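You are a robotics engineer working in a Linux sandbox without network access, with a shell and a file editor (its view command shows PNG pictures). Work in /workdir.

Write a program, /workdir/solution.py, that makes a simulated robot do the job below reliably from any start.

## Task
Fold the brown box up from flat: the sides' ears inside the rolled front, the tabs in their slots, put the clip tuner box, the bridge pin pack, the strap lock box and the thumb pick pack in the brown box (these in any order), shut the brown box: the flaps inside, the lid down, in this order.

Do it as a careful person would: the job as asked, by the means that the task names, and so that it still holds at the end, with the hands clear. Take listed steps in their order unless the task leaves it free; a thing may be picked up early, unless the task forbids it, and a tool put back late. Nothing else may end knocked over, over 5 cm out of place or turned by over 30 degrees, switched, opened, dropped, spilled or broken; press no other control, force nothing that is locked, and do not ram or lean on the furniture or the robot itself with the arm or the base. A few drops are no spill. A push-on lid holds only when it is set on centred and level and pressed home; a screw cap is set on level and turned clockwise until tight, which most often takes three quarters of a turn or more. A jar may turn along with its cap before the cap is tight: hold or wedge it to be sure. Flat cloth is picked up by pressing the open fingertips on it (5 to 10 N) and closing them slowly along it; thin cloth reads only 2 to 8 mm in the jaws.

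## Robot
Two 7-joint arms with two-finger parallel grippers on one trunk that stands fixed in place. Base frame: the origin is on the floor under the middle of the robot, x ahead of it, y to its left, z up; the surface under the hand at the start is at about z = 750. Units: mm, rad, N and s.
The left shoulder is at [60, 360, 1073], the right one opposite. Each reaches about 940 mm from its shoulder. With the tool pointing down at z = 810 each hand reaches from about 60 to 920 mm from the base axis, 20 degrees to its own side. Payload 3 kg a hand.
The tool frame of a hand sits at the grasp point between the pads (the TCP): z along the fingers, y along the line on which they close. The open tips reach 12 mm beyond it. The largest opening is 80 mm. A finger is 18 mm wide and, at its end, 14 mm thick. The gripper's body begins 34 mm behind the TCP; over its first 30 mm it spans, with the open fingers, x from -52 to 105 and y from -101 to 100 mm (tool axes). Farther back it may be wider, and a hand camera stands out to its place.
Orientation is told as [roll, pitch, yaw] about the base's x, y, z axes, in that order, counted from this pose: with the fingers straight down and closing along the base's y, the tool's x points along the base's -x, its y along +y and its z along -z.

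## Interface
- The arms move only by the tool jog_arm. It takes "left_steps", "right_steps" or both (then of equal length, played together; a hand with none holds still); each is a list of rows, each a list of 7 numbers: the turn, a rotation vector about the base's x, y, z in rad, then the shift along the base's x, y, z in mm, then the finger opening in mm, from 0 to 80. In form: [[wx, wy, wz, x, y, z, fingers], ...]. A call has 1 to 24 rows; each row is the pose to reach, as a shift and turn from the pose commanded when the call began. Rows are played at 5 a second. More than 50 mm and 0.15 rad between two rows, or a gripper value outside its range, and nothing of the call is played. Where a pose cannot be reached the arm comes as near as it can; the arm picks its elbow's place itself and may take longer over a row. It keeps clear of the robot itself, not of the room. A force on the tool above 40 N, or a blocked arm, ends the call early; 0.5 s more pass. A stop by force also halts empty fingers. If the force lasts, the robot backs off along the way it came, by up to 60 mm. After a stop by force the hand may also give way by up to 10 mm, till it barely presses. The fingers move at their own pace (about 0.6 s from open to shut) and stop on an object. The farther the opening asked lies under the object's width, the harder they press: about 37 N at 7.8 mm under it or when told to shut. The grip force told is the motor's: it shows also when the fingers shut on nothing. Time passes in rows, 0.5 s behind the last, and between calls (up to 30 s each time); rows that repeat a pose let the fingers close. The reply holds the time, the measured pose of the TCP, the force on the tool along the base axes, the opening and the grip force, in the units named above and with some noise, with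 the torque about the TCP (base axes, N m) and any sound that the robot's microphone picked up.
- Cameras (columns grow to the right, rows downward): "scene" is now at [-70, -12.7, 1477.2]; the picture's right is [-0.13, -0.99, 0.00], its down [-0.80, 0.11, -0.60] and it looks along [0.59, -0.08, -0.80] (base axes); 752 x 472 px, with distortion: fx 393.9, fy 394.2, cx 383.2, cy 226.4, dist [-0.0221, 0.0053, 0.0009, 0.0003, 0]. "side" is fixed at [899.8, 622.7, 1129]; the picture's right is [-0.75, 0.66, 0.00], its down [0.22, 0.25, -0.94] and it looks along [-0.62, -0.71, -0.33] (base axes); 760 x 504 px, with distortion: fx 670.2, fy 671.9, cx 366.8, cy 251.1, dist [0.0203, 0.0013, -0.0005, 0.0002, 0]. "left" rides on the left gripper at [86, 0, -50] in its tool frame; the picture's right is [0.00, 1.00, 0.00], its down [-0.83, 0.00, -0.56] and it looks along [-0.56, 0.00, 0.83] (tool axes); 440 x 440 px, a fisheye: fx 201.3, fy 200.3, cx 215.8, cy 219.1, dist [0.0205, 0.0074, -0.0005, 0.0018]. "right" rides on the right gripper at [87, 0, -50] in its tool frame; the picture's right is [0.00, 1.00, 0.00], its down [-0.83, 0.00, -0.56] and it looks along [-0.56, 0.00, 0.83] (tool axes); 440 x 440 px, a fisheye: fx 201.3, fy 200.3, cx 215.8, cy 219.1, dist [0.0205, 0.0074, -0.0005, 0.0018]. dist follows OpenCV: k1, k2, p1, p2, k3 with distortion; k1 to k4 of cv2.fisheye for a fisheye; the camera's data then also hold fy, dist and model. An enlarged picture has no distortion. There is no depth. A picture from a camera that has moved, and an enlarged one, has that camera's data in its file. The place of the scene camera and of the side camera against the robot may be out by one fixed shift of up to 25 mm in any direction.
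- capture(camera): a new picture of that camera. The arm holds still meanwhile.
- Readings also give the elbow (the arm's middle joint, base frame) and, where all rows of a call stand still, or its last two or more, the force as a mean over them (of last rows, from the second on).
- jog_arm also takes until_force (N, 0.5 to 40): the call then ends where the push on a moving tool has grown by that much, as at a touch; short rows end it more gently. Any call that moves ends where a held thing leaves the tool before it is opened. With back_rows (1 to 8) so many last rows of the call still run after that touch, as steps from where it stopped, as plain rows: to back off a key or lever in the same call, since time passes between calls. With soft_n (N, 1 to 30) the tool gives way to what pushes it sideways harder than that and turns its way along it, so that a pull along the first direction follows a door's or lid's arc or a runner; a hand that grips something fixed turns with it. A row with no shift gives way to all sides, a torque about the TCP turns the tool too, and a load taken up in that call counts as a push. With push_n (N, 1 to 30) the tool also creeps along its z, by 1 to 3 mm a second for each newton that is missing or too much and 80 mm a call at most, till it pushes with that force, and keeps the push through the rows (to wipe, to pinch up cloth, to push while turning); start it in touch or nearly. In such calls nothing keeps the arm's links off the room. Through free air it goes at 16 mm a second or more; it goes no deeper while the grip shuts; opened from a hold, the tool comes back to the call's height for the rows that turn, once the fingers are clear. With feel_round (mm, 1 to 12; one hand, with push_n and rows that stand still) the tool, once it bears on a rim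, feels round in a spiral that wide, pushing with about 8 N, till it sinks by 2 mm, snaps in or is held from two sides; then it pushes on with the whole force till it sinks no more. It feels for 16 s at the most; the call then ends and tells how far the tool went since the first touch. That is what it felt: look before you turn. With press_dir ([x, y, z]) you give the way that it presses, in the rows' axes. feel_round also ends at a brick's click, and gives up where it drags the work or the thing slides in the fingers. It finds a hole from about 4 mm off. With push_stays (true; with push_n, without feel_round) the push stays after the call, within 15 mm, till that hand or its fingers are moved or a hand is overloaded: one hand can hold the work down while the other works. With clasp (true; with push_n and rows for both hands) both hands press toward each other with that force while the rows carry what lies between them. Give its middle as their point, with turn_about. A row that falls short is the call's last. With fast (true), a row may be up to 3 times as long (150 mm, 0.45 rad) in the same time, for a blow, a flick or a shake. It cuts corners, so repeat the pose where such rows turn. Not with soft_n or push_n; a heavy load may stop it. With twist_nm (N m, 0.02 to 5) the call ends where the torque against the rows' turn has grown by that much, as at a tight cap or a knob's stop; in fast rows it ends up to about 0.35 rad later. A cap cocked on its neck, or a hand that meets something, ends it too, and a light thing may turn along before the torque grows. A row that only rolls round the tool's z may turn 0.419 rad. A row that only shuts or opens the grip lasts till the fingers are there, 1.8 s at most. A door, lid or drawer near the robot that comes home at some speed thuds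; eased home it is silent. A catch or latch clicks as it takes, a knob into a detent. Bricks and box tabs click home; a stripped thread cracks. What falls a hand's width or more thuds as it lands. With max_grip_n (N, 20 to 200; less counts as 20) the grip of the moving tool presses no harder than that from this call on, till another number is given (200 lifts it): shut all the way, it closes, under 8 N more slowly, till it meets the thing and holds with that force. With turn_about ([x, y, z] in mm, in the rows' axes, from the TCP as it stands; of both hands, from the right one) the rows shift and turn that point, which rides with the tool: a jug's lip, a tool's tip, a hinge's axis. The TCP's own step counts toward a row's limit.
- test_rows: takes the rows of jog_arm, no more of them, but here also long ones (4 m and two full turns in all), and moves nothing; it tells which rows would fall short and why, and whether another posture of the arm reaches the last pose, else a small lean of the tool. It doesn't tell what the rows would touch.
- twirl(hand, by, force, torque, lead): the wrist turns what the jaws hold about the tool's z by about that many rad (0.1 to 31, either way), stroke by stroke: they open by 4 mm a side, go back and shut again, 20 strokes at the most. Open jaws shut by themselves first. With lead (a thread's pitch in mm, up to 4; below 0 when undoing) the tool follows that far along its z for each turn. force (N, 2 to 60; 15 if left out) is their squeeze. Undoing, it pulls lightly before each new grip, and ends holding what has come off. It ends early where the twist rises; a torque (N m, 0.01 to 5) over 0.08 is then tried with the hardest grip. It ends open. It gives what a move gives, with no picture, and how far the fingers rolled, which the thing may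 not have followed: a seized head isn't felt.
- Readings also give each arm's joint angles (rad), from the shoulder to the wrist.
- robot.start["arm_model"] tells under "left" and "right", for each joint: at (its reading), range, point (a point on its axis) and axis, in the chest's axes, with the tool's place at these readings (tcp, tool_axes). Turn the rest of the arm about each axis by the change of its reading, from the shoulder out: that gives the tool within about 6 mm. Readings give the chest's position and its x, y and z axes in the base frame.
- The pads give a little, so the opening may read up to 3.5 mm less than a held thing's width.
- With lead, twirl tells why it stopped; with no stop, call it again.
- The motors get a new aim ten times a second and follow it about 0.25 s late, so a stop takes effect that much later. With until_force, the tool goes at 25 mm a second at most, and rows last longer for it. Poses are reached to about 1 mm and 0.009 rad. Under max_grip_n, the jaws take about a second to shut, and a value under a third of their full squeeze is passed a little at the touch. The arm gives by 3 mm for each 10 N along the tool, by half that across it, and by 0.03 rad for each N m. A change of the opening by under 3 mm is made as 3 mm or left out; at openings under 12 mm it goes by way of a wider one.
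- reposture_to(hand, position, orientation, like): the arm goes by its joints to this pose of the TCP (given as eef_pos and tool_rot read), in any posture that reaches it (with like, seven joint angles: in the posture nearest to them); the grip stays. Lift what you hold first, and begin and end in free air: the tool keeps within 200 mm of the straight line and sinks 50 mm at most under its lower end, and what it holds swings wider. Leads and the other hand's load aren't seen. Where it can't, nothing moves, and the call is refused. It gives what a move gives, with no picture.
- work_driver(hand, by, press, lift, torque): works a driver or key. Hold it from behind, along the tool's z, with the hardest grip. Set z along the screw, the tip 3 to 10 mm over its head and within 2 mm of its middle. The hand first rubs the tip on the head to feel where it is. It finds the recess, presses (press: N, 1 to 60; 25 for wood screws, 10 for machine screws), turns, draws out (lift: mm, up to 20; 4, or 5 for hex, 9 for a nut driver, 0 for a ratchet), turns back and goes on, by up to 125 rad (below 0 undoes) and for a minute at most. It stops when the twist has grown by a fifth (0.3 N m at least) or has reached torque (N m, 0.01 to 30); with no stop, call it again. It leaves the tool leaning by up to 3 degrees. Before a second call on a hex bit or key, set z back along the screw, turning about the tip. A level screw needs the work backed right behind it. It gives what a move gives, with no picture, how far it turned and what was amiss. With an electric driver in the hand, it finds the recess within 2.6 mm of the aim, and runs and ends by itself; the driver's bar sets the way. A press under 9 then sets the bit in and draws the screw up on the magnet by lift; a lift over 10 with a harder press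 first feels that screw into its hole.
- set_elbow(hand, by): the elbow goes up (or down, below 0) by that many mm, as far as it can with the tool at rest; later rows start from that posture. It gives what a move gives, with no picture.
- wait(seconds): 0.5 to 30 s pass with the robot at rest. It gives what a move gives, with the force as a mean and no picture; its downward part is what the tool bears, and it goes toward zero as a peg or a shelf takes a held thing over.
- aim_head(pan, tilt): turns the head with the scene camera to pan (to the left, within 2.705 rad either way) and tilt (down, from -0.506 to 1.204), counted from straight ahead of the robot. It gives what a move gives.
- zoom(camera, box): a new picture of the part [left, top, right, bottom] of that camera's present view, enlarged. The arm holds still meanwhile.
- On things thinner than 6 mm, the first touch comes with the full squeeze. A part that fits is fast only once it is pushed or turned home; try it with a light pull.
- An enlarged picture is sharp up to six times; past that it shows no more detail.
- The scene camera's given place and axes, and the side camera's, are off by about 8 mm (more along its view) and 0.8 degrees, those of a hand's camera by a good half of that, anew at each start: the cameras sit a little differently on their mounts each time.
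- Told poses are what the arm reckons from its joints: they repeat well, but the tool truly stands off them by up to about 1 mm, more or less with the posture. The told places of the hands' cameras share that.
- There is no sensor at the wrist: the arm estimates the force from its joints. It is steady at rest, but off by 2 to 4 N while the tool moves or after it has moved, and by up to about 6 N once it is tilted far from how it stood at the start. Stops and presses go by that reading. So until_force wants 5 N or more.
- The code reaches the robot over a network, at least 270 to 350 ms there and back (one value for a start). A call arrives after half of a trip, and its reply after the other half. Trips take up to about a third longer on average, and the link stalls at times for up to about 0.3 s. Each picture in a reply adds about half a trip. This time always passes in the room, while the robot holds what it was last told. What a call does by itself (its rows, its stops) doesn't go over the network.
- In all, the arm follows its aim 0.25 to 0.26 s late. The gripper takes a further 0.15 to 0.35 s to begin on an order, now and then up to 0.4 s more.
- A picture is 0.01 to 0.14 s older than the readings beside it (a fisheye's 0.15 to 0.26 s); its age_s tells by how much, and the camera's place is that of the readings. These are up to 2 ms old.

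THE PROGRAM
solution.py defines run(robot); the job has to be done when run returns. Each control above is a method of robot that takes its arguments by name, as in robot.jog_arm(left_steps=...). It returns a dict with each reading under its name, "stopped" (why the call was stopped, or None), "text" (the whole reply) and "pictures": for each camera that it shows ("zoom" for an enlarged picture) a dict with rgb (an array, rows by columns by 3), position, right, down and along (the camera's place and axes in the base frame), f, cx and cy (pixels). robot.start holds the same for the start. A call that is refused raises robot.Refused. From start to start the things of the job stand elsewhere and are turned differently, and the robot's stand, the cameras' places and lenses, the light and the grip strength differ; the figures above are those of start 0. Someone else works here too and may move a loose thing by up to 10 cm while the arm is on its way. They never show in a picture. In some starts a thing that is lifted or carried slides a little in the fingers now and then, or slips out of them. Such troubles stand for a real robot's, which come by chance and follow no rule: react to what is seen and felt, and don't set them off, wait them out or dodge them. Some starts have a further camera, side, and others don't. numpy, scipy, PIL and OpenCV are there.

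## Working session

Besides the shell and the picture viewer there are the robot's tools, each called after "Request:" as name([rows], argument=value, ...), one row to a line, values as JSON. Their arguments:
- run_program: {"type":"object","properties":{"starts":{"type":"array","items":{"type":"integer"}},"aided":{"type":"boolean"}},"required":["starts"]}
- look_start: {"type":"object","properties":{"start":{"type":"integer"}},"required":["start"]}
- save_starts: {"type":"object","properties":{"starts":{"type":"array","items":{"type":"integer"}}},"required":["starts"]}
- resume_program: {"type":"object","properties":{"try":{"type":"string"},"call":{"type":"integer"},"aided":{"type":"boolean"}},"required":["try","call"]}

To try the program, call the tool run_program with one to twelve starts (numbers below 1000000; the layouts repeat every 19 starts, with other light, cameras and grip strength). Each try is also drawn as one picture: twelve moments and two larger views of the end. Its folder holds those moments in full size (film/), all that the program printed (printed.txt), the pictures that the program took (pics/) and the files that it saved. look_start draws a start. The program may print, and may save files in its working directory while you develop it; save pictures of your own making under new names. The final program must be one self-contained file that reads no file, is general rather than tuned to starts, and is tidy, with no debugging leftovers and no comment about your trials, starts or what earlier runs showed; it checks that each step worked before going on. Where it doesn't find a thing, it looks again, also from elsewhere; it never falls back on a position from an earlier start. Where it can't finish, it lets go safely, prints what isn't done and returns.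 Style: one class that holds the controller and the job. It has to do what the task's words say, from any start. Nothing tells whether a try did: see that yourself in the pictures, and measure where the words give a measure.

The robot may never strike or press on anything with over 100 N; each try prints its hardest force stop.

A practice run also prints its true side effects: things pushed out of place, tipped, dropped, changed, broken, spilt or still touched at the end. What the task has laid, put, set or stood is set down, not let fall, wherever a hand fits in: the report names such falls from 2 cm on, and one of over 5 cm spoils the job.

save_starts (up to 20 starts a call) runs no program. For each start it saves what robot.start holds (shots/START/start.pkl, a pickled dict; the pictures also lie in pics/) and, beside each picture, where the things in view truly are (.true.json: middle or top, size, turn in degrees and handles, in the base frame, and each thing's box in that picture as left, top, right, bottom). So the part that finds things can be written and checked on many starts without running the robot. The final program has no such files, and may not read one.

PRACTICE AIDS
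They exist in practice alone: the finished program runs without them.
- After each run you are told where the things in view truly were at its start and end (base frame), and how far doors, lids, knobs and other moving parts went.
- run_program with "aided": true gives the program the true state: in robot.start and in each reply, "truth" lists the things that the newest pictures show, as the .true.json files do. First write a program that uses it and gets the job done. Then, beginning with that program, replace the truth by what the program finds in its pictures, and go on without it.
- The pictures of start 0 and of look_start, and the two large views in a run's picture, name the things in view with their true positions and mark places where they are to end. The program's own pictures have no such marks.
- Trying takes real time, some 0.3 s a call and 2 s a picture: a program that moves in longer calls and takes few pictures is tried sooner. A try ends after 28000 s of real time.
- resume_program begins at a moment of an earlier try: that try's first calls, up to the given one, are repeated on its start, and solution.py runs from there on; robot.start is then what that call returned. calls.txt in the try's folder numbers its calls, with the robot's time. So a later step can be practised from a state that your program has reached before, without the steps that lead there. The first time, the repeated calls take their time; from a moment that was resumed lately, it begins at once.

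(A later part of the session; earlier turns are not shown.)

Request:
run_program(starts=[116,118,121,123,124,125,126,127,128,130,131,132], aided=true)

```text
start 116: the program ran to its end; ended at 858 s after 417 calls; force stops 0; side effects: none; picture: runs/106_start116/film.png
truly, at the start (base frame, mm): brown box middle [486.0, -74.0, 751.0], turned -16.0 degrees; clip tuner box middle [390.0, -339.0, 759.0], turned -106.0 degrees; brown box inside top [486.0, -72.0, 753.0], turned -16.0 degrees; bridge pin pack middle [518.0, 341.0, 758.0], turned -59.0 degrees; strap lock box middle [580.0, -267.0, 759.0], turned -88.0 degrees; thumb pick pack middle [374.0, 267.0, 758.0], turned -127.0 degrees; brown box left lid wing middle [470.0, 172.0, 751.0], turned to 0.0 degrees (shut 90.0, open 0.0); brown box lid middle [550.0, 145.0, 751.0], turned to -0.0 degrees (shut 90.0, open 0.0); brown box inner wall middle [437.0, -240.0, 751.0], turned to -0.0 degrees (shut 90.0, open 0.0); brown box wall top middle [445.0, -213.0, 751.0], turned to -0.0 degrees (shut 90.0, open 0.0); brown box front wall middle [453.0, -186.0, 751.0], turned to -0.0 degrees (shut 90.0, open 0.0); brown box right front ear middle [543.0, -213.0, 751.0], turned to -0.0 degrees (shut 90.0, open 0.0); brown box lid flap middle [580.0, 248.0, 751.0], turned to 0.0 degrees (shut 90.0, open 0.0); brown box right lid wing middle [632.0, 125.0, 751.0], turned to 0.0 degrees (shut 90.0, open 0.0); brown box back wall middle [519.0, 38.0, 751.0], turned to -0.0 degrees (shut 90.0, open 0.0); brown box left back ear middle [428.0, 64.0, 751.0], turned to 0.0 degrees (shut 90.0, open 0.0)
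truly, at the end (base frame, mm): brown box middle [463.0, -121.0, 751.0], turned 0.0 degrees; clip tuner box middle [441.0, -153.0, 762.0], turned 180.0 degrees; brown box inside top [463.0, -120.0, 753.0], turned 0.0 degrees; bridge pin pack middle [498.0, -149.0, 761.0], turned -94.0 degrees; strap lock box middle [487.0, -80.0, 762.0], turned 179.0 degrees; thumb pick pack middle [430.0, -85.0, 761.0], turned -92.0 degrees; brown box wall top middle [462.0, -210.0, 802.0], turned to 85.5 degrees (shut 90.0, open 0.0); brown box right front ear middle [502.0, -210.0, 777.0], turned to 89.6 degrees (shut 90.0, open 0.0); brown box front wall middle [462.0, -213.0, 777.0], turned to 89.4 degrees (shut 90.0, open 0.0); brown box inner wall middle [462.0, -206.0, 777.0], turned to 93.7 degrees (shut 90.0, open 0.0); brown box lid flap middle [462.0, -202.0, 776.0], turned to 87.3 degrees (shut 90.0, open 0.0); brown box left front ear middle [422.0, -209.0, 777.0], turned to 89.6 degrees (shut 90.0, open 0.0); cross screwdriver middle [645.0, 270.0, 765.0], turned -97.0 degrees; brown box lid middle [463.0, -115.0, 799.0], turned to 92.8 degrees (shut 90.0, open 0.0); brown box right side middle [532.0, -122.0, 777.0], turned to 89.6 degrees (shut 90.0, open 0.0); brown box right lid wing middle [527.0, -119.0, 779.0], turned to 90.3 degrees (shut 90.0, open 0.0)
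truly, parts that move: brown box left lid wing turns from 90 (shut) to 0 (open) degrees: 0 at the start, -0.1 to 166.7 on the way, 89.9 at the end; brown box lid turns from 90 (shut) to 0 (open) degrees: -0 at the start, -2.1 to 92.8 on the way, 92.8 at the end; brown box inner wall turns from 90 (shut) to 0 (open) degrees: -0 at the start, -0 to 104 on the way, 93.7 at the end; brown box wall top turns from 90 (shut) to 0 (open) degrees: -0 at the start, -0 to 97.1 on the way, 85.5 at the end; brown box front wall turns from 90 (shut) to 0 (open) degrees: -0 at the start, -0.1 to 90.5 on the way, 89.4 at the end; brown box right front ear turns from 90 (shut) to 0 (open) degrees: -0 at the start, -47.6 to 90 on the way, 89.6 at the end; brown box lid flap turns from 90 (shut) to 0 (open) degrees: 0 at the start, -0.1 to 113 on the way, 87.3 at the end; brown box right lid wing turns from 90 (shut) to 0 (open) degrees: 0 at the start, -0.1 to 171.9 on the way, 90.3 at the end
Trouble while trying to clear the way: the thumb pick pack is not between the fingers

start 118: the program ran to its end; ended at 777 s after 379 calls; force stops 0; side effects: none; picture: runs/106_start118/film.png
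truly, at the start (base frame, mm): brown box middle [405.0, -122.0, 751.0], turned -8.0 degrees; clip tuner box middle [350.0, -391.0, 759.0], turned -67.0 degrees; brown box inside top [405.0, -121.0, 753.0], turned -8.0 degrees; bridge pin pack middle [314.0, 287.0, 758.0], turned -81.0 degrees; strap lock box middle [472.0, -397.0, 759.0], turned -11.0 degrees; thumb pick pack middle [420.0, 306.0, 758.0], turned -63.0 degrees; cross screwdriver middle [595.0, 170.0, 765.0], turned -97.0 degrees; largest hex key middle [677.0, 180.0, 765.0], turned to -0.0 degrees (shut 0.0, open 180.0); brown box right lid wing middle [519.0, 96.0, 751.0], turned to 0.0 degrees (shut 90.0, open 0.0); second hex key middle [683.0, 186.0, 765.0], turned to -0.0 degrees (shut 0.0, open 180.0); third hex key middle [687.0, 191.0, 765.0], turned to -0.0 degrees (shut 0.0, open 180.0); smallest hex key middle [691.0, 197.0, 765.0], turned to -0.0 degrees (shut 0.0, open 180.0); folding hex key set middle [685.0, 180.0, 761.0], turned -78.0 degrees; brown box lid flap middle [449.0, 210.0, 751.0], turned to 0.0 degrees (shut 90.0, open 0.0); microfibre cloth middle [687.0, -352.0, 753.0], its own corners [[552.0, -240.0, 753.0], [573.0, -478.0, 754.0], [814.0, -459.0, 753.0], [793.0, -221.0, 753.0]], 100% lying open; brown box right front ear middle [482.0, -251.0, 751.0], turned to -0.0 degrees (shut 90.0, open 0.0)
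truly, at the end (base frame, mm): brown box middle [436.0, -94.0, 751.0], turned 0.0 degrees; clip tuner box middle [414.0, -125.0, 762.0], turned 179.0 degrees; brown box inside top [436.0, -92.0, 753.0], turned 0.0 degrees; bridge pin pack middle [470.0, -121.0, 761.0], turned -91.0 degrees; strap lock box middle [461.0, -51.0, 762.0], turned -1.0 degrees; thumb pick pack middle [403.0, -57.0, 761.0], turned -91.0 degrees; brown box wall top middle [435.0, -182.0, 802.0], turned to 86.6 degrees (shut 90.0, open 0.0); brown box right front ear middle [475.0, -183.0, 777.0], turned to 89.6 degrees (shut 90.0, open 0.0); brown box front wall middle [435.0, -186.0, 777.0], turned to 89.4 degrees (shut 90.0, open 0.0); brown box inner wall middle [435.0, -178.0, 777.0], turned to 92.6 degrees (shut 90.0, open 0.0); brown box lid flap middle [435.0, -174.0, 774.0], turned to 85.5 degrees (shut 90.0, open 0.0); brown box left front ear middle [395.0, -182.0, 777.0], turned to 89.6 degrees (shut 90.0, open 0.0); brown box lid middle [436.0, -87.0, 798.0], turned to 94.3 degrees (shut 90.0, open 0.0); cross screwdriver middle [595.0, 170.0, 765.0], turned -97.0 degrees; brown box right side middle [505.0, -94.0, 777.0], turned to 89.7 degrees (shut 90.0, open 0.0); brown box right lid wing middle [500.0, -90.0, 778.0], turned to 91.0 degrees (shut 90.0, open 0.0)
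truly, parts that move: largest hex key turns from 0 (shut) to 180 (open) degrees: -0 at the start, -0 to -0 on the way, -0 at the end; brown box right lid wing turns from 90 (shut) to 0 (open) degrees: 0 at the start, -0.1 to 168.6 on the way, 91 at the end; second hex key turns from 0 (shut) to 180 (open) degrees: -0 at the start, -0 to -0 on the way, -0 at the end; third hex key turns from 0 (shut) to 180 (open) degrees: -0 at the start, -0 to -0 on the way, -0 at the end; smallest hex key turns from 0 (shut) to 180 (open) degrees: -0 at the start, -0 to -0 on the way, -0 at the end; brown box lid flap turns from 90 (shut) to 0 (open) degrees: 0 at the start, -0.9 to 115.4 on the way, 85.5 at the end; brown box right front ear turns from 90 (shut) to 0 (open) degrees: -0 at the start, -58.7 to 89.9 on the way, 89.6 at the end; brown box lid turns from 90 (shut) to 0 (open) degrees: 0 at the start, -0.1 to 94.3 on the way, 94.3 at the end

start 121: the program ran to its end; ended at 769 s after 365 calls; force stops 0; side effects: none; picture: runs/106_start121/film.png
truly, at the start (base frame, mm): brown box middle [380.0, -32.0, 751.0], turned 13.0 degrees; clip tuner box middle [329.0, -283.0, 759.0], turned -60.0 degrees; brown box inside top [380.0, -30.0, 753.0], turned 13.0 degrees; bridge pin pack middle [331.0, 388.0, 758.0], turned 23.0 degrees; strap lock box middle [520.0, -325.0, 759.0], turned -98.0 degrees; thumb pick pack middle [502.0, 308.0, 758.0], turned -118.0 degrees; cross screwdriver middle [595.0, 270.0, 765.0], turned -97.0 degrees; brown box inner wall middle [419.0, -201.0, 751.0], turned to 0.0 degrees (shut 90.0, open 0.0); brown box right lid wing middle [410.0, 213.0, 751.0], turned to 0.0 degrees (shut 90.0, open 0.0);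 brown box wall top middle [412.0, -173.0, 751.0], turned to -0.0 degrees (shut 90.0, open 0.0); brown box right front ear middle [498.0, -125.0, 751.0], turned to -0.0 degrees (shut 90.0, open 0.0); brown box right back ear middle [446.0, 103.0, 751.0], turned to 0.0 degrees (shut 90.0, open 0.0); largest hex key middle [677.0, 280.0, 765.0], turned to -0.0 degrees (shut 0.0, open 180.0); second hex key middle [683.0, 286.0, 765.0], turned to -0.0 degrees (shut 0.0, open 180.0); microfibre cloth middle [687.0, -252.0, 753.0], its own corners [[552.0, -140.0, 753.0], [573.0, -378.0, 754.0], [814.0, -359.0, 753.0], [793.0, -121.0, 753.0]], 100% lying open; brown box front wall middle [406.0, -146.0, 751.0], turned to -0.0 degrees (shut 90.0, open 0.0)
truly, at the end (base frame, mm): brown box middle [436.0, -42.0, 751.0], turned 1.0 degrees; clip tuner box middle [414.0, -74.0, 762.0], turned -180.0 degrees; brown box inside top [436.0, -41.0, 753.0], turned 1.0 degrees; bridge pin pack middle [474.0, -67.0, 761.0], turned 91.0 degrees; strap lock box middle [459.0, 1.0, 762.0], turned -179.0 degrees; thumb pick pack middle [401.0, -5.0, 761.0], turned -88.0 degrees; brown box wall top middle [437.0, -131.0, 802.0], turned to 87.4 degrees (shut 90.0, open 0.0); brown box right front ear middle [477.0, -130.0, 777.0], turned to 89.6 degrees (shut 90.0, open 0.0); brown box front wall middle [437.0, -134.0, 777.0], turned to 89.4 degrees (shut 90.0, open 0.0); brown box inner wall middle [437.0, -127.0, 777.0], turned to 91.8 degrees (shut 90.0, open 0.0); brown box lid flap middle [437.0, -123.0, 777.0], turned to 88.1 degrees (shut 90.0, open 0.0); brown box left front ear middle [397.0, -132.0, 777.0], turned to 89.6 degrees (shut 90.0, open 0.0); cross screwdriver middle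 [595.0, 270.0, 765.0], turned -97.0 degrees; brown box lid middle [436.0, -37.0, 799.0], turned to 92.0 degrees (shut 90.0, open 0.0); brown box right lid wing middle [500.0, -39.0, 780.0], turned to 89.7 degrees (shut 90.0, open 0.0); brown box right side middle [505.0, -41.0, 777.0], turned to 89.6 degrees (shut 90.0, open 0.0)
truly, parts that move: brown box inner wall turns from 90 (shut) to 0 (open) degrees: 0 at the start, 0 to 108.7 on the way, 91.8 at the end; brown box right lid wing turns from 90 (shut) to 0 (open) degrees: 0 at the start, -0.1 to 170.8 on the way, 89.7 at the end; brown box wall top turns from 90 (shut) to 0 (open) degrees: -0 at the start, -0.1 to 97.8 on the way, 87.4 at the end; brown box right front ear turns from 90 (shut) to 0 (open) degrees: -0 at the start, -58.8 to 90 on the way, 89.6 at the end; brown box right back ear turns from 90 (shut) to 0 (open) degrees: 0 at the start, -56 to 91.3 on the way, 90.4 at the end; largest hex key turns from 0 (shut) to 180 (open) degrees: -0 at the start, -0 to -0 on the way, -0 at the end; second hex key turns from 0 (shut) to 180 (open) degrees: -0 at the start, -0 to -0 on the way, -0 at the end; brown box front wall turns from 90 (shut) to 0 (open) degrees: -0 at the start, -0.1 to 90.5 on the way, 89.4 at the end

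start 123: the program ran to its end; ended at 635 s after 312 calls; force stops 0; side effects: none; picture: runs/106_start123/film.png
truly, at the start (base frame, mm): brown box middle [602.0, -53.0, 751.0], turned -11.0 degrees; clip tuner box middle [561.0, -379.0, 759.0], turned -51.0 degrees; brown box inside top [602.0, -51.0, 753.0], turned -11.0 degrees; bridge pin pack middle [575.0, 362.0, 758.0], turned -77.0 degrees; strap lock box middle [705.0, -387.0, 759.0], turned 65.0 degrees; thumb pick pack middle [694.0, 354.0, 758.0], turned -164.0 degrees; brown box left front ear middle [488.0, -151.0, 751.0], turned to -0.0 degrees (shut 90.0, open 0.0); brown box inner wall middle [570.0, -223.0, 751.0], turned to 0.0 degrees (shut 90.0, open 0.0); brown box wall top middle [575.0, -196.0, 751.0], turned to -0.0 degrees (shut 90.0, open 0.0); brown box front wall middle [580.0, -168.0, 751.0], turned to -0.0 degrees (shut 90.0, open 0.0); brown box left lid wing middle [562.0, 190.0, 751.0], turned to 0.0 degrees (shut 90.0, open 0.0); brown box lid middle [644.0, 171.0, 751.0], turned to 0.0 degrees (shut 90.0, open 0.0); brown box lid flap middle [664.0, 276.0, 751.0], turned to 0.0 degrees (shut 90.0, open 0.0); brown box right lid wing middle [728.0, 159.0, 751.0], turned to 0.0 degrees (shut 90.0, open 0.0); brown box right front ear middle [673.0, -186.0, 751.0], turned to -0.0 degrees (shut 90.0, open 0.0); brown box left side middle [509.0, -36.0, 751.0], turned to -0.0 degrees (shut 90.0, open 0.0)
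truly, at the end (base frame, mm): brown box middle [565.0, -65.0, 751.0], turned 1.0 degrees; clip tuner box middle [540.0, -98.0, 762.0], turned 180.0 degrees; brown box inside top [565.0, -63.0, 753.0], turned 1.0 degrees; bridge pin pack middle [604.0, -92.0, 761.0], turned -90.0 degrees; strap lock box middle [589.0, -24.0, 762.0], turned 0.0 degrees; thumb pick pack middle [532.0, -30.0, 761.0], turned -93.0 degrees; brown box wall top middle [566.0, -154.0, 802.0], turned to 85.9 degrees (shut 90.0, open 0.0); brown box right front ear middle [606.0, -153.0, 777.0], turned to 89.6 degrees (shut 90.0, open 0.0); brown box front wall middle [566.0, -157.0, 777.0], turned to 89.4 degrees (shut 90.0, open 0.0); brown box inner wall middle [566.0, -150.0, 777.0], turned to 93.2 degrees (shut 90.0, open 0.0); brown box lid flap middle [566.0, -145.0, 775.0], turned to 85.5 degrees (shut 90.0, open 0.0); brown box left front ear middle [526.0, -154.0, 777.0], turned to 89.6 degrees (shut 90.0, open 0.0); brown box lid middle [565.0, -58.0, 798.0], turned to 94.3 degrees (shut 90.0, open 0.0); brown box right side middle [634.0, -65.0, 777.0], turned to 89.7 degrees (shut 90.0, open 0.0); brown box right lid wing middle [630.0, -60.0, 779.0], turned to 89.9 degrees (shut 90.0, open 0.0); brown box left side middle [496.0, -66.0, 777.0], turned to 89.6 degrees (shut 90.0, open 0.0)
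truly, parts that move: brown box left front ear turns from 90 (shut) to 0 (open) degrees: -0 at the start, -40.2 to 152.8 on the way, 89.6 at the end; brown box inner wall turns from 90 (shut) to 0 (open) degrees: 0 at the start, 0 to 108.3 on the way, 93.2 at the end; brown box wall top turns from 90 (shut) to 0 (open) degrees: -0 at the start, -0 to 97.8 on the way, 85.9 at the end; brown box front wall turns from 90 (shut) to 0 (open) degrees: -0 at the start, -0.1 to 90.6 on the way, 89.4 at the end; brown box left lid wing turns from 90 (shut) to 0 (open) degrees: 0 at the start, -0.3 to 164.4 on the way, 88.7 at the end; brown box lid turns from 90 (shut) to 0 (open) degrees: 0 at the start, -2.4 to 94.3 on the way, 94.3 at the end; brown box lid flap turns from 90 (shut) to 0 (open) degrees: 0 at the start, -0.1 to 109.4 on the way, 85.5 at the end; brown box right lid wing turns from 90 (shut) to 0 (open) degrees: 0 at the start, -0.1 to 167.2 on the way, 89.9 at the end

start 124: the program ran to its end; ended at 490 s after 254 calls; force stops 1, the hardest at 40 N; side effects: none; picture: runs/106_start124/film.png
truly, at the start (base frame, mm): brown box middle [371.0, -71.0, 751.0], turned 18.0 degrees; clip tuner box middle [270.0, -312.0, 759.0], turned -87.0 degrees; brown box inside top [370.0, -70.0, 753.0], turned 18.0 degrees; bridge pin pack middle [370.0, 397.0, 758.0], turned -150.0 degrees; strap lock box middle [412.0, -322.0, 759.0], turned -11.0 degrees; thumb pick pack middle [420.0, 295.0, 758.0], turned -64.0 degrees; felt polishing block middle [630.0, 120.0, 763.0], turned -18.0 degrees; felt oiling block middle [612.0, 30.0, 763.0], turned 18.0 degrees; largest hex key middle [627.0, 280.0, 765.0], turned to -0.0 degrees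 (shut 0.0, open 180.0); cross screwdriver middle [545.0, 270.0, 765.0], turned -97.0 degrees; second hex key middle [633.0, 286.0, 765.0], turned to -0.0 degrees (shut 0.0, open 180.0); folding hex key set middle [635.0, 280.0, 761.0], turned -78.0 degrees; third hex key middle [637.0, 292.0, 765.0], turned to -0.0 degrees (shut 0.0, open 180.0); smallest hex key middle [641.0, 297.0, 765.0], turned to -0.0 degrees (shut 0.0, open 180.0); marker pen middle [535.0, -10.0, 759.0], turned -99.0 degrees; brown box right back ear middle [425.0, 68.0, 751.0], turned to 0.0 degrees (shut 90.0, open 0.0)
truly, at the end (base frame, mm): brown box middle [378.0, -42.0, 751.0], turned 4.0 degrees; clip tuner box middle [270.0, -312.0, 759.0], turned -87.0 degrees; brown box inside top [377.0, -41.0, 753.0], turned 4.0 degrees; bridge pin pack middle [370.0, 397.0, 758.0], turned -150.0 degrees; strap lock box middle [412.0, -331.0, 759.0], turned 0.0 degrees; thumb pick pack middle [432.0, 370.0, 758.0], turned -89.0 degrees; brown box inner wall middle [390.0, -215.0, 752.0], turned to -0.0 degrees (shut 90.0, open 0.0); brown box right front ear middle [471.0, -153.0, 770.0], turned to 0.1 degrees (shut 90.0, open 0.0); brown box wall top middle [388.0, -187.0, 752.0], turned to 0.0 degrees (shut 90.0, open 0.0); brown box front wall middle [386.0, -159.0, 752.0], turned to 0.5 degrees (shut 90.0, open 0.0); brown box lid flap middle [353.0, 292.0, 752.0], turned to 0.2 degrees (shut 90.0, open 0.0); brown box left front ear middle [299.0, -166.0, 769.0], turned to 0.0 degrees (shut 90.0, open 0.0); cross screwdriver middle [545.0, 270.0, 765.0], turned -97.0 degrees; brown box right lid wing middle [443.0, 195.0, 759.0], turned to 21.6 degrees (shut 90.0, open 0.0); brown box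 lid middle [361.0, 185.0, 752.0], turned to -0.7 degrees (shut 90.0, open 0.0); brown box right side middle [463.0, -36.0, 770.0], turned to 48.4 degrees (shut 90.0, open 0.0)
truly, parts that move: largest hex key turns from 0 (shut) to 180 (open) degrees: -0 at the start, -0 to -0 on the way, -0 at the end; second hex key turns from 0 (shut) to 180 (open) degrees: -0 at the start, -0 to -0 on the way, -0 at the end; third hex key turns from 0 (shut) to 180 (open) degrees: -0 at the start, -0 to -0 on the way, -0 at the end; smallest hex key turns from 0 (shut) to 180 (open) degrees: -0 at the start, -0 to -0 on the way, -0 at the end; brown box right back ear turns from 90 (shut) to 0 (open) degrees: 0 at the start, 0 to 4.4 on the way, 1.2 at the end; brown box right lid wing turns from 90 (shut) to 0 (open) degrees: 0 at the start, -0.1 to 57.5 on the way, 21.6 at the end; brown box wall top turns from 90 (shut) to 0 (open) degrees: -0 at the start, -0 to -0 on the way, 0 at the end; brown box front wall turns from 90 (shut) to 0 (open) degrees: -0 at the start, -0 to 0.9 on the way, 0.5 at the end
Trouble while trying to bring the blank to the bench's edge: stopped in row 9 (right hand): the force on the tool passed its limit at 40 N (the readings are from after the stop); the commanded pose is now the measured one
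Trouble while trying to fold the near wing: out of reach of the left hand
Trouble while trying to fold the near wing: out of reach of the left hand
Trouble while trying to fold the near wing: out of reach of the left hand
Trouble while trying to fold the near wing and far wing: could not fold the near wing
Trouble while trying to fold the near wing: out of reach of the left hand
Trouble while trying to fold the near wing: out of reach of the left hand
Trouble while trying to fold the near wing: out of reach of the left hand
Trouble while trying to fold the near wing and far wing: could not fold the near wing
Trouble while trying to fold the near wing and far wing: out of reach of the right hand
Not done: folding the box up, packing the goods, shutting the box (could not fold the near wing and far wing).

start 125: the program ran to its end; ended at 845 s after 426 calls; force stops 0; side effects: none; picture: runs/106_start125/film.png
truly, at the start (base frame, mm): brown box middle [483.0, -132.0, 751.0], turned -11.0 degrees; clip tuner box middle [414.0, -395.0, 759.0], turned -79.0 degrees; brown box inside top [483.0, -130.0, 753.0], turned -11.0 degrees; bridge pin pack middle [387.0, 321.0, 758.0], turned -129.0 degrees; strap lock box middle [546.0, -351.0, 759.0], turned -97.0 degrees; thumb pick pack middle [489.0, 282.0, 758.0], turned -132.0 degrees; brown box right front ear middle [553.0, -265.0, 751.0], turned to 0.0 degrees (shut 90.0, open 0.0); brown box lid middle [526.0, 92.0, 751.0], turned to -0.0 degrees (shut 90.0, open 0.0); brown box lid flap middle [546.0, 197.0, 751.0], turned to 0.0 degrees (shut 90.0, open 0.0); brown box right lid wing middle [609.0, 80.0, 751.0], turned to -0.0 degrees (shut 90.0, open 0.0); cross screwdriver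 middle [645.0, 220.0, 765.0], turned -97.0 degrees; brown box left lid wing middle [444.0, 111.0, 751.0], turned to 0.0 degrees (shut 90.0, open 0.0); brown box front wall middle [461.0, -247.0, 751.0], turned to -0.0 degrees (shut 90.0, open 0.0); brown box wall top middle [455.0, -274.0, 751.0], turned to -0.0 degrees (shut 90.0, open 0.0); brown box inner wall middle [450.0, -302.0, 751.0], turned to -0.0 degrees (shut 90.0, open 0.0); brown box right side middle [575.0, -150.0, 751.0], turned to 0.0 degrees (shut 90.0, open 0.0)
truly, at the end (base frame, mm): brown box middle [461.0, -121.0, 751.0], turned -1.0 degrees; clip tuner box middle [436.0, -152.0, 762.0], turned 179.0 degrees; brown box inside top [461.0, -120.0, 753.0], turned -1.0 degrees; bridge pin pack middle [495.0, -148.0, 761.0], turned -90.0 degrees; strap lock box middle [486.0, -80.0, 762.0], turned 178.0 degrees; thumb pick pack middle [426.0, -83.0, 761.0], turned -92.0 degrees; brown box wall top middle [459.0, -210.0, 802.0], turned to 86.5 degrees (shut 90.0, open 0.0); brown box right front ear middle [499.0, -210.0, 777.0], turned to 89.6 degrees (shut 90.0, open 0.0); brown box front wall middle [459.0, -213.0, 777.0], turned to 89.4 degrees (shut 90.0, open 0.0); brown box inner wall middle [459.0, -206.0, 777.0], turned to 92.7 degrees (shut 90.0, open 0.0); brown box lid flap middle [459.0, -202.0, 775.0], turned to 86.0 degrees (shut 90.0, open 0.0); brown box left front ear middle [419.0, -209.0, 777.0], turned to 89.6 degrees (shut 90.0, open 0.0); cross screwdriver middle [645.0, 220.0, 765.0], turned -97.0 degrees; brown box lid middle [461.0, -115.0, 798.0], turned to 93.9 degrees (shut 90.0, open 0.0); brown box right side middle [530.0, -123.0, 777.0], turned to 89.8 degrees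 (shut 90.0, open 0.0); brown box right lid wing middle [525.0, -119.0, 779.0], turned to 89.5 degrees (shut 90.0, open 0.0)
truly, parts that move: brown box right front ear turns from 90 (shut) to 0 (open) degrees: 0 at the start, -54.3 to 89.7 on the way, 89.6 at the end; brown box lid turns from 90 (shut) to 0 (open) degrees: -0 at the start, -3 to 93.9 on the way, 93.9 at the end; brown box lid flap turns from 90 (shut) to 0 (open) degrees: 0 at the start, -0.1 to 118.9 on the way, 86 at the end; brown box right lid wing turns from 90 (shut) to 0 (open) degrees: -0 at the start, -0.1 to 167.8 on the way, 89.5 at the end; brown box left lid wing turns from 90 (shut) to 0 (open) degrees: 0 at the start, 0 to 165.8 on the way, 89.5 at the end; brown box front wall turns from 90 (shut) to 0 (open) degrees: -0 at the start, -0.1 to 90.2 on the way, 89.4 at the end; brown box wall top turns from 90 (shut) to 0 (open) degrees: -0 at the start, -0 to 97.4 on the way, 86.5 at the end; brown box inner wall turns from 90 (shut) to 0 (open) degrees: -0 at the start, -0 to 105.7 on the way, 92.7 at the end

start 126: the program ran to its end; ended at 731 s after 358 calls; force stops 0; side effects: none; picture: runs/106_start126/film.png
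truly, at the start (base frame, mm): brown box middle [420.0, -62.0, 751.0], turned 22.0 degrees; clip tuner box middle [366.0, -329.0, 759.0], turned -98.0 degrees; brown box inside top [419.0, -61.0, 753.0], turned 22.0 degrees; bridge pin pack middle [402.0, 389.0, 758.0], turned -78.0 degrees; strap lock box middle [443.0, -328.0, 759.0], turned -145.0 degrees; thumb pick pack middle [488.0, 381.0, 758.0], turned 160.0 degrees; brown box front wall middle [464.0, -171.0, 751.0], turned to -0.0 degrees (shut 90.0, open 0.0); brown box wall top middle [474.0, -197.0, 751.0], turned to -0.0 degrees (shut 90.0, open 0.0); brown box inner wall middle [485.0, -223.0, 751.0], turned to 0.0 degrees (shut 90.0, open 0.0); brown box right front ear middle [551.0, -136.0, 751.0], turned to -0.0 degrees (shut 90.0, open 0.0); brown box left front ear middle [377.0, -207.0, 751.0], turned to -0.0 degrees (shut 90.0, open 0.0); brown box right side middle [507.0, -27.0, 751.0], turned to -0.0 degrees (shut 90.0, open 0.0); cross screwdriver middle [595.0, 270.0, 765.0], turned -97.0 degrees; marker pen middle [585.0, -10.0, 759.0], turned -99.0 degrees; brown box left side middle [333.0, -98.0, 751.0], turned to -0.0 degrees (shut 90.0, open 0.0); brown box right lid wing middle [411.0, 184.0, 751.0], turned to 0.0 degrees (shut 90.0, open 0.0)
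truly, at the end (base frame, mm): brown box middle [439.0, -80.0, 751.0], turned -2.0 degrees; clip tuner box middle [412.0, -110.0, 762.0], turned 178.0 degrees; brown box inside top [439.0, -78.0, 753.0], turned -2.0 degrees; bridge pin pack middle [476.0, -106.0, 761.0], turned -92.0 degrees; strap lock box middle [468.0, -38.0, 762.0], turned 178.0 degrees; thumb pick pack middle [410.0, -40.0, 761.0], turned -92.0 degrees; brown box wall top middle [436.0, -168.0, 802.0], turned to 88.7 degrees (shut 90.0, open 0.0); brown box right front ear middle [476.0, -169.0, 777.0], turned to 89.6 degrees (shut 90.0, open 0.0); brown box front wall middle [436.0, -171.0, 777.0], turned to 89.4 degrees (shut 90.0, open 0.0); brown box inner wall middle [436.0, -164.0, 777.0], turned to 90.5 degrees (shut 90.0, open 0.0); brown box lid flap middle [436.0, -160.0, 775.0], turned to 85.2 degrees (shut 90.0, open 0.0); brown box left front ear middle [396.0, -167.0, 777.0], turned to 89.6 degrees (shut 90.0, open 0.0); cross screwdriver middle [595.0, 270.0, 765.0], turned -97.0 degrees; brown box lid middle [439.0, -73.0, 798.0], turned to 94.5 degrees (shut 90.0, open 0.0); brown box right side middle [508.0, -82.0, 777.0], turned to 89.8 degrees (shut 90.0, open 0.0); brown box right lid wing middle [504.0, -77.0, 778.0], turned to 89.7 degrees (shut 90.0, open 0.0)
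truly, parts that move: brown box front wall turns from 90 (shut) to 0 (open) degrees: -0 at the start, -0.1 to 90.5 on the way, 89.4 at the end; brown box wall top turns from 90 (shut) to 0 (open) degrees: -0 at the start, -0 to 97.9 on the way, 88.7 at the end; brown box inner wall turns from 90 (shut) to 0 (open) degrees: 0 at the start, 0 to 101.3 on the way, 90.5 at the end; brown box right front ear turns from 90 (shut) to 0 (open) degrees: -0 at the start, -54.7 to 90.7 on the way, 89.6 at the end; brown box left front ear turns from 90 (shut) to 0 (open) degrees: -0 at the start, -62.6 to 154.8 on the way, 89.6 at the end; brown box right side turns from 90 (shut) to 0 (open) degrees: -0 at the start, -0.1 to 154.3 on the way, 89.8 at the end; brown box left side turns from 90 (shut) to 0 (open) degrees: -0 at the start, -0 to 156.4 on the way, 89.6 at the end; brown box right lid wing turns from 90 (shut) to 0 (open) degrees: 0 at the start, -0.1 to 169.2 on the way, 89.7 at the end

start 127: the program ran to its end; ended at 831 s after 404 calls; force stops 0; side effects: none; picture: runs/106_start127/film.png
truly, at the start (base frame, mm): brown box middle [484.0, -3.0, 751.0], turned -16.0 degrees; clip tuner box middle [422.0, -279.0, 759.0], turned -117.0 degrees; brown box inside top [484.0, -1.0, 753.0], turned -16.0 degrees; bridge pin pack middle [376.0, 395.0, 758.0], turned -102.0 degrees; strap lock box middle [545.0, -337.0, 759.0], turned -34.0 degrees; thumb pick pack middle [379.0, 243.0, 758.0], turned -132.0 degrees; brown box inner wall middle [435.0, -169.0, 751.0], turned to -0.0 degrees (shut 90.0, open 0.0); brown box lid middle [547.0, 216.0, 751.0], turned to 0.0 degrees (shut 90.0, open 0.0); brown box wall top middle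 [443.0, -143.0, 751.0], turned to -0.0 degrees (shut 90.0, open 0.0); brown box right front ear middle [541.0, -142.0, 751.0], turned to 0.0 degrees (shut 90.0, open 0.0); brown box left lid wing middle [467.0, 243.0, 751.0], turned to 0.0 degrees (shut 90.0, open 0.0); brown box back wall middle [516.0, 109.0, 751.0], turned to -0.0 degrees (shut 90.0, open 0.0); brown box front wall middle [451.0, -115.0, 751.0], turned to -0.0 degrees (shut 90.0, open 0.0); brown box left back ear middle [426.0, 135.0, 751.0], turned to 0.0 degrees (shut 90.0, open 0.0); brown box right lid wing middle [629.0, 196.0, 751.0], turned to -0.0 degrees (shut 90.0, open 0.0); brown box right back ear middle [606.0, 82.0, 751.0], turned to 0.0 degrees (shut 90.0, open 0.0)
truly, at the end (base frame, mm): brown box middle [460.0, -105.0, 751.0], turned 0.0 degrees; clip tuner box middle [436.0, -136.0, 762.0], turned -180.0 degrees; brown box inside top [460.0, -103.0, 753.0], turned 0.0 degrees; bridge pin pack middle [496.0, -130.0, 761.0], turned -92.0 degrees; strap lock box middle [486.0, -62.0, 762.0], turned 0.0 degrees; thumb pick pack middle [427.0, -68.0, 761.0], turned -90.0 degrees; brown box wall top middle [460.0, -194.0, 802.0], turned to 88.0 degrees (shut 90.0, open 0.0); brown box right front ear middle [500.0, -193.0, 777.0], turned to 89.6 degrees (shut 90.0, open 0.0); brown box front wall middle [460.0, -197.0, 777.0], turned to 89.4 degrees (shut 90.0, open 0.0); brown box inner wall middle [460.0, -190.0, 777.0], turned to 91.2 degrees (shut 90.0, open 0.0); brown box lid flap middle [460.0, -185.0, 775.0], turned to 85.8 degrees (shut 90.0, open 0.0); brown box left front ear middle [421.0, -194.0, 777.0], turned to 89.6 degrees (shut 90.0, open 0.0); cross screwdriver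 middle [645.0, 270.0, 765.0], turned -97.0 degrees; brown box lid middle [460.0, -98.0, 799.0], turned to 94.0 degrees (shut 90.0, open 0.0); brown box right side middle [529.0, -105.0, 777.0], turned to 89.9 degrees (shut 90.0, open 0.0); brown box right lid wing middle [524.0, -101.0, 779.0], turned to 90.4 degrees (shut 90.0, open 0.0)
truly, parts that move: brown box inner wall turns from 90 (shut) to 0 (open) degrees: -0 at the start, -0 to 105.9 on the way, 91.2 at the end; brown box lid turns from 90 (shut) to 0 (open) degrees: 0 at the start, -1.7 to 94 on the way, 94 at the end; brown box wall top turns from 90 (shut) to 0 (open) degrees: -0 at the start, -0 to 97.6 on the way, 88 at the end; brown box right front ear turns from 90 (shut) to 0 (open) degrees: 0 at the start, -46.1 to 90.3 on the way, 89.6 at the end; brown box left lid wing turns from 90 (shut) to 0 (open) degrees: 0 at the start, -0.1 to 162.3 on the way, 87.9 at the end; brown box back wall turns from 90 (shut) to 0 (open) degrees: -0 at the start, -0 to 90.5 on the way, 87.9 at the end; brown box front wall turns from 90 (shut) to 0 (open) degrees: -0 at the start, -0.1 to 90.5 on the way, 89.4 at the end; brown box left back ear turns from 90 (shut) to 0 (open) degrees: 0 at the start, -58.7 to 172 on the way, 90.8 at the end

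start 128: the program ran to its end; ended at 787 s after 381 calls; force stops 0; side effects: none; picture: runs/106_start128/film.png
truly, at the start (base frame, mm): brown box middle [407.0, -157.0, 751.0], turned 22.0 degrees; clip tuner box middle [381.0, -415.0, 759.0], turned -102.0 degrees; brown box inside top [407.0, -155.0, 753.0], turned 22.0 degrees; bridge pin pack middle [408.0, 244.0, 758.0], turned -83.0 degrees; strap lock box middle [508.0, -412.0, 759.0], turned -11.0 degrees; thumb pick pack middle [488.0, 210.0, 758.0], turned -82.0 degrees; brown box inner wall middle [473.0, -317.0, 751.0], turned to 0.0 degrees (shut 90.0, open 0.0); brown box wall top middle [462.0, -291.0, 751.0], turned to -0.0 degrees (shut 90.0, open 0.0); brown box front wall middle [451.0, -265.0, 751.0], turned to -0.0 degrees (shut 90.0, open 0.0); brown box right front ear middle [539.0, -230.0, 751.0], turned to -0.0 degrees (shut 90.0, open 0.0); brown box left front ear middle [365.0, -301.0, 751.0], turned to -0.0 degrees (shut 90.0, open 0.0); brown box right back ear middle [451.0, -14.0, 751.0], turned to 0.0 degrees (shut 90.0, open 0.0); brown box right lid wing middle [398.0, 90.0, 751.0], turned to 0.0 degrees (shut 90.0, open 0.0); microfibre cloth middle [687.0, -352.0, 753.0], its own corners [[552.0, -240.0, 753.0], [573.0, -478.0, 754.0], [814.0, -459.0, 753.0], [793.0, -221.0, 753.0]], 100% lying open; brown box back wall middle [363.0, -49.0, 751.0], turned to -0.0 degrees (shut 90.0, open 0.0); brown box right side middle [495.0, -121.0, 751.0], turned to -0.0 degrees (shut 90.0, open 0.0)
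truly, at the end (base frame, mm): brown box middle [434.0, -88.0, 751.0], turned -1.0 degrees; clip tuner box middle [411.0, -119.0, 762.0], turned 180.0 degrees; brown box inside top [434.0, -86.0, 753.0], turned -1.0 degrees; bridge pin pack middle [468.0, -117.0, 761.0], turned -89.0 degrees; strap lock box middle [458.0, -47.0, 762.0], turned 0.0 degrees; thumb pick pack middle [400.0, -51.0, 761.0], turned -92.0 degrees; brown box wall top middle [433.0, -176.0, 802.0], turned to 86.9 degrees (shut 90.0, open 0.0); brown box right front ear middle [473.0, -176.0, 776.0], turned to 89.6 degrees (shut 90.0, open 0.0); brown box front wall middle [433.0, -179.0, 777.0], turned to 89.4 degrees (shut 90.0, open 0.0); brown box inner wall middle [433.0, -172.0, 777.0], turned to 92.3 degrees (shut 90.0, open 0.0); brown box lid flap middle [433.0, -168.0, 775.0], turned to 85.5 degrees (shut 90.0, open 0.0); brown box left front ear middle [393.0, -176.0, 777.0], turned to 89.6 degrees (shut 90.0, open 0.0); brown box lid middle [434.0, -81.0, 799.0], turned to 94.2 degrees (shut 90.0, open 0.0); cross screwdriver middle [595.0, 170.0, 765.0], turned -97.0 degrees; brown box right side middle [503.0, -88.0, 777.0], turned to 90.1 degrees (shut 90.0, open 0.0); brown box right lid wing middle [499.0, -84.0, 779.0], turned to 89.9 degrees (shut 90.0, open 0.0)
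truly, parts that move: brown box inner wall turns from 90 (shut) to 0 (open) degrees: 0 at the start, 0 to 109.8 on the way, 92.3 at the end; brown box wall top turns from 90 (shut) to 0 (open) degrees: -0 at the start, -0 to 97.6 on the way, 86.9 at the end; brown box front wall turns from 90 (shut) to 0 (open) degrees: -0 at the start, -0.1 to 90.4 on the way, 89.4 at the end; brown box right front ear turns from 90 (shut) to 0 (open) degrees: -0 at the start, -50.7 to 89.9 on the way, 89.6 at the end; brown box left front ear turns from 90 (shut) to 0 (open) degrees: -0 at the start, -63.5 to 154.2 on the way, 89.6 at the end; brown box right back ear turns from 90 (shut) to 0 (open) degrees: 0 at the start, -50.7 to 91.3 on the way, 89.5 at the end; brown box right lid wing turns from 90 (shut) to 0 (open) degrees: 0 at the start, -0.1 to 170.5 on the way, 89.9 at the end; brown box back wall turns from 90 (shut) to 0 (open) degrees: -0 at the start, -0 to 90.6 on the way, 87.6 at the end
Trouble while trying to pack the bridge pin pack: the bridge pin pack has moved

start 130: the program ran to its end; ended at 898 s after 438 calls; force stops 0; side effects: none; picture: runs/106_start130/film.png
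truly, at the start (base frame, mm): brown box middle [571.0, -3.0, 751.0], turned -35.0 degrees; clip tuner box middle [318.0, -154.0, 759.0], turned -103.0 degrees; brown box inside top [572.0, -2.0, 753.0], turned -35.0 degrees; bridge pin pack middle [843.0, 287.0, 758.0], turned 110.0 degrees; strap lock box middle [451.0, -298.0, 759.0], turned -110.0 degrees; thumb pick pack middle [867.0, 168.0, 758.0], turned -116.0 degrees; brown box right front ear middle [580.0, -153.0, 751.0], turned to -0.0 degrees (shut 90.0, open 0.0); brown box left lid wing middle [636.0, 234.0, 751.0], turned to 0.0 degrees (shut 90.0, open 0.0); brown box inner wall middle [471.0, -145.0, 751.0], turned to 0.0 degrees (shut 90.0, open 0.0); brown box wall top middle [487.0, -122.0, 751.0], turned to -0.0 degrees (shut 90.0, open 0.0); brown box front wall middle [504.0, -99.0, 751.0], turned to -0.0 degrees (shut 90.0, open 0.0); microfibre cloth middle [626.0, -345.0, 753.0], its own corners [[610.0, -171.0, 753.0], [456.0, -354.0, 754.0], [640.0, -511.0, 753.0], [793.0, -328.0, 753.0]], 100% lying open; brown box lid flap middle [764.0, 270.0, 751.0], turned to 0.0 degrees (shut 90.0, open 0.0); brown box lid middle [703.0, 183.0, 751.0], turned to 0.0 degrees (shut 90.0, open 0.0); brown box left back ear middle [561.0, 146.0, 751.0], turned to 0.0 degrees (shut 90.0, open 0.0); brown box right side middle [648.0, -58.0, 751.0], turned to -0.0 degrees (shut 90.0, open 0.0)
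truly, at the end (base frame, mm): brown box middle [474.0, -44.0, 751.0], turned -44.0 degrees; clip tuner box middle [438.0, -48.0, 762.0], turned -45.0 degrees; brown box inside top [475.0, -42.0, 753.0], turned -44.0 degrees; bridge pin pack middle [482.0, -88.0, 761.0], turned 47.0 degrees; strap lock box middle [523.0, -32.0, 762.0], turned 136.0 degrees; thumb pick pack middle [476.0, 6.0, 761.0], turned -135.0 degrees; brown box wall top middle [412.0, -107.0, 802.0], turned to 85.5 degrees (shut 90.0, open 0.0); brown box right front ear middle [441.0, -135.0, 777.0], turned to 89.6 degrees (shut 90.0, open 0.0); brown box front wall middle [410.0, -110.0, 777.0], turned to 89.4 degrees (shut 90.0, open 0.0); brown box inner wall middle [415.0, -105.0, 777.0], turned to 93.7 degrees (shut 90.0, open 0.0); brown box lid flap middle [418.0, -101.0, 775.0], turned to 85.3 degrees (shut 90.0, open 0.0); brown box left front ear middle [384.0, -80.0, 777.0], turned to 89.6 degrees (shut 90.0, open 0.0); brown box lid middle [478.0, -39.0, 798.0], turned to 94.4 degrees (shut 90.0, open 0.0); brown box right side middle [523.0, -91.0, 777.0], turned to 89.9 degrees (shut 90.0, open 0.0); brown box right lid wing middle [523.0, -85.0, 779.0], turned to 89.2 degrees (shut 90.0, open 0.0); cross screwdriver middle [930.0, 89.0, 765.0], turned -142.0 degrees
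truly, parts that move: brown box right front ear turns from 90 (shut) to 0 (open) degrees: -0 at the start, -57.3 to 89.6 on the way, 89.6 at the end; brown box left lid wing turns from 90 (shut) to 0 (open) degrees: 0 at the start, -0.1 to 167.2 on the way, 90.1 at the end; brown box inner wall turns from 90 (shut) to 0 (open) degrees: 0 at the start, 0 to 109.1 on the way, 93.7 at the end; brown box wall top turns from 90 (shut) to 0 (open) degrees: -0 at the start, -0.1 to 97.2 on the way, 85.5 at the end; brown box front wall turns from 90 (shut) to 0 (open) degrees: -0 at the start, -0.6 to 89.9 on the way, 89.4 at the end; brown box lid flap turns from 90 (shut) to 0 (open) degrees: 0 at the start, -0.1 to 117.7 on the way, 85.3 at the end; brown box lid turns from 90 (shut) to 0 (open) degrees: 0 at the start, -2.9 to 94.4 on the way, 94.4 at the end; brown box left back ear turns from 90 (shut) to 0 (open) degrees: 0 at the start, -56.2 to 172 on the way, 89.7 at the end
Trouble while trying to clear the way: a finger came down on something
Trouble while trying to clear the way: the bridge pin pack has moved
Trouble while trying to pack the clip tuner box: the clip tuner box slipped out
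Trouble while trying to pack the strap lock box: the strap lock box slipped out

start 131: the program ran to its end; ended at 822 s after 398 calls; force stops 0; side effects: none; picture: runs/106_start131/film.png
truly, at the start (base frame, mm): brown box middle [345.0, 21.0, 751.0], turned -21.0 degrees; clip tuner box middle [332.0, -248.0, 759.0], turned 35.0 degrees; brown box inside top [346.0, 23.0, 753.0], turned -21.0 degrees; bridge pin pack middle [295.0, 448.0, 758.0], turned -106.0 degrees; strap lock box middle [445.0, -291.0, 759.0], turned -102.0 degrees; thumb pick pack middle [387.0, 395.0, 758.0], turned -130.0 degrees; largest hex key middle [627.0, 330.0, 765.0], turned to -0.0 degrees (shut 0.0, open 180.0); second hex key middle [633.0, 336.0, 765.0], turned to -0.0 degrees (shut 0.0, open 180.0); third hex key middle [638.0, 342.0, 765.0], turned to -0.0 degrees (shut 0.0, open 180.0); smallest hex key middle [641.0, 347.0, 765.0], turned to -0.0 degrees (shut 0.0, open 180.0); cross screwdriver middle [545.0, 320.0, 765.0], turned -97.0 degrees; folding hex key set middle [635.0, 330.0, 761.0], turned -78.0 degrees; microfibre cloth middle [637.0, -202.0, 753.0], its own corners [[502.0, -90.0, 753.0], [523.0, -328.0, 754.0], [764.0, -309.0, 753.0], [743.0, -71.0, 753.0]], 100% lying open; rusty stripped screw middle [598.0, 452.0, 753.0], turned -49.0 degrees; rusty stripped screw middle [559.0, 469.0, 753.0], turned 39.0 degrees; brown box lid flap middle [463.0, 335.0, 751.0], turned to 0.0 degrees (shut 90.0, open 0.0)
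truly, at the end (base frame, mm): brown box middle [412.0, -60.0, 751.0], turned 0.0 degrees; clip tuner box middle [385.0, -92.0, 762.0], turned -2.0 degrees; brown box inside top [412.0, -58.0, 753.0], turned 0.0 degrees; bridge pin pack middle [449.0, -87.0, 761.0], turned -90.0 degrees; strap lock box middle [436.0, -18.0, 762.0], turned -180.0 degrees; thumb pick pack middle [380.0, -23.0, 761.0], turned -91.0 degrees; brown box wall top middle [412.0, -148.0, 802.0], turned to 87.3 degrees (shut 90.0, open 0.0); brown box right front ear middle [452.0, -148.0, 777.0], turned to 89.6 degrees (shut 90.0, open 0.0); brown box front wall middle [412.0, -151.0, 777.0], turned to 89.4 degrees (shut 90.0, open 0.0); brown box inner wall middle [412.0, -144.0, 777.0], turned to 91.9 degrees (shut 90.0, open 0.0); brown box lid flap middle [412.0, -140.0, 775.0], turned to 85.5 degrees (shut 90.0, open 0.0); cross screwdriver middle [545.0, 320.0, 765.0], turned -97.0 degrees; brown box left front ear middle [372.0, -148.0, 777.0], turned to 89.6 degrees (shut 90.0, open 0.0); brown box lid middle [412.0, -53.0, 799.0], turned to 94.2 degrees (shut 90.0, open 0.0); largest hex key middle [627.0, 330.0, 765.0], turned to -0.0 degrees (shut 0.0, open 180.0); brown box right side middle [482.0, -60.0, 777.0], turned to 89.8 degrees (shut 90.0, open 0.0)
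truly, parts that move: largest hex key turns from 0 (shut) to 180 (open) degrees: -0 at the start, -0 to -0 on the way, -0 at the end; second hex key turns from 0 (shut) to 180 (open) degrees: -0 at the start, -0 to -0 on the way, -0 at the end; third hex key turns from 0 (shut) to 180 (open) degrees: -0 at the start, -0 to -0 on the way, -0 at the end; smallest hex key turns from 0 (shut) to 180 (open) degrees: -0 at the start, -0 to -0 on the way, -0 at the end; brown box lid flap turns from 90 (shut) to 0 (open) degrees: 0 at the start, 0 to 119 on the way, 85.5 at the end; brown box right front ear turns from 90 (shut) to 0 (open) degrees: 0 at the start, -57.9 to 90.1 on the way, 89.6 at the end; brown box left lid wing turns from 90 (shut) to 0 (open) degrees: 0 at the start, 0 to 169.1 on the way, 91 at the end; brown box lid turns from 90 (shut) to 0 (open) degrees: -0 at the start, -2.1 to 94.2 on the way, 94.2 at the end

start 132: the program ran to its end; ended at 830 s after 387 calls; force stops 1, the hardest at 40 N; side effects: none; picture: runs/106_start132/film.png
truly, at the start (base frame, mm): brown box middle [390.0, -227.0, 751.0], turned -6.0 degrees; clip tuner box middle [344.0, -484.0, 759.0], turned -90.0 degrees; brown box inside top [391.0, -225.0, 753.0], turned -6.0 degrees; bridge pin pack middle [355.0, 253.0, 758.0], turned -90.0 degrees; strap lock box middle [512.0, -483.0, 759.0], turned -106.0 degrees; thumb pick pack middle [509.0, 228.0, 758.0], turned -118.0 degrees; felt polishing block middle [680.0, -30.0, 763.0], turned -18.0 degrees; felt oiling block middle [662.0, -120.0, 763.0], turned 18.0 degrees; marker pen middle [585.0, -160.0, 759.0], turned -99.0 degrees; largest hex key middle [676.0, 131.0, 765.0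], turned to -0.0 degrees (shut 0.0, open 180.0); brown box right lid wing middle [497.0, -4.0, 751.0], turned to 0.0 degrees (shut 90.0, open 0.0); cross screwdriver middle [595.0, 120.0, 765.0], turned -97.0 degrees; second hex key middle [682.0, 136.0, 765.0], turned to -0.0 degrees (shut 0.0, open 180.0); folding hex key set middle [685.0, 130.0, 761.0], turned -78.0 degrees; third hex key middle [687.0, 142.0, 765.0], turned to -0.0 degrees (shut 0.0, open 180.0); smallest hex key middle [691.0, 148.0, 765.0], turned to -0.0 degrees (shut 0.0, open 180.0)
truly, at the end (base frame, mm): brown box middle [434.0, -102.0, 751.0], turned 1.0 degrees; clip tuner box middle [411.0, -134.0, 762.0], turned 180.0 degrees; brown box inside top [434.0, -100.0, 753.0], turned 1.0 degrees; bridge pin pack middle [471.0, -129.0, 761.0], turned -89.0 degrees; strap lock box middle [460.0, -60.0, 762.0], turned 180.0 degrees; thumb pick pack middle [402.0, -66.0, 761.0], turned -89.0 degrees; brown box wall top middle [435.0, -191.0, 802.0], turned to 87.3 degrees (shut 90.0, open 0.0); brown box right front ear middle [475.0, -190.0, 777.0], turned to 89.6 degrees (shut 90.0, open 0.0); brown box front wall middle [435.0, -194.0, 777.0], turned to 89.4 degrees (shut 90.0, open 0.0); brown box inner wall middle [435.0, -187.0, 777.0], turned to 91.9 degrees (shut 90.0, open 0.0); brown box lid flap middle [435.0, -183.0, 775.0], turned to 87.0 degrees (shut 90.0, open 0.0); brown box left front ear middle [395.0, -191.0, 777.0], turned to 89.6 degrees (shut 90.0, open 0.0); brown box lid middle [434.0, -96.0, 798.0], turned to 93.1 degrees (shut 90.0, open 0.0); guitar pick middle [618.0, 336.0, 752.0], turned -60.0 degrees; marker pen middle [585.0, -160.0, 759.0], turned -99.0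 degrees; brown box right side middle [503.0, -102.0, 777.0], turned to 89.6 degrees (shut 90.0, open 0.0)
truly, parts that move: largest hex key turns from 0 (shut) to 180 (open) degrees: -0 at the start, -0 to -0 on the way, -0 at the end; brown box right lid wing turns from 90 (shut) to 0 (open) degrees: 0 at the start, -0.1 to 171.2 on the way, 92.7 at the end; second hex key turns from 0 (shut) to 180 (open) degrees: -0 at the start, -0 to -0 on the way, -0 at the end; third hex key turns from 0 (shut) to 180 (open) degrees: -0 at the start, -0 to -0 on the way, -0 at the end; smallest hex key turns from 0 (shut) to 180 (open) degrees: -0 at the start, -0 to -0 on the way, -0 at the end; brown box front wall turns from 90 (shut) to 0 (open) degrees: -0 at the start, -0 to 89.9 on the way, 89.4 at the end; brown box wall top turns from 90 (shut) to 0 (open) degrees: -0 at the start, -0 to 97 on the way, 87.3 at the end; brown box lid flap turns from 90 (shut) to 0 (open) degrees: 0 at the start, -1 to 119.7 on the way, 87 at the end
Trouble while trying to bring the blank to the bench's edge: stopped in row 6 (right hand): the force on the tool passed its limit at 40 N (the readings are from after the stop); the commanded pose is now the measured one
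```

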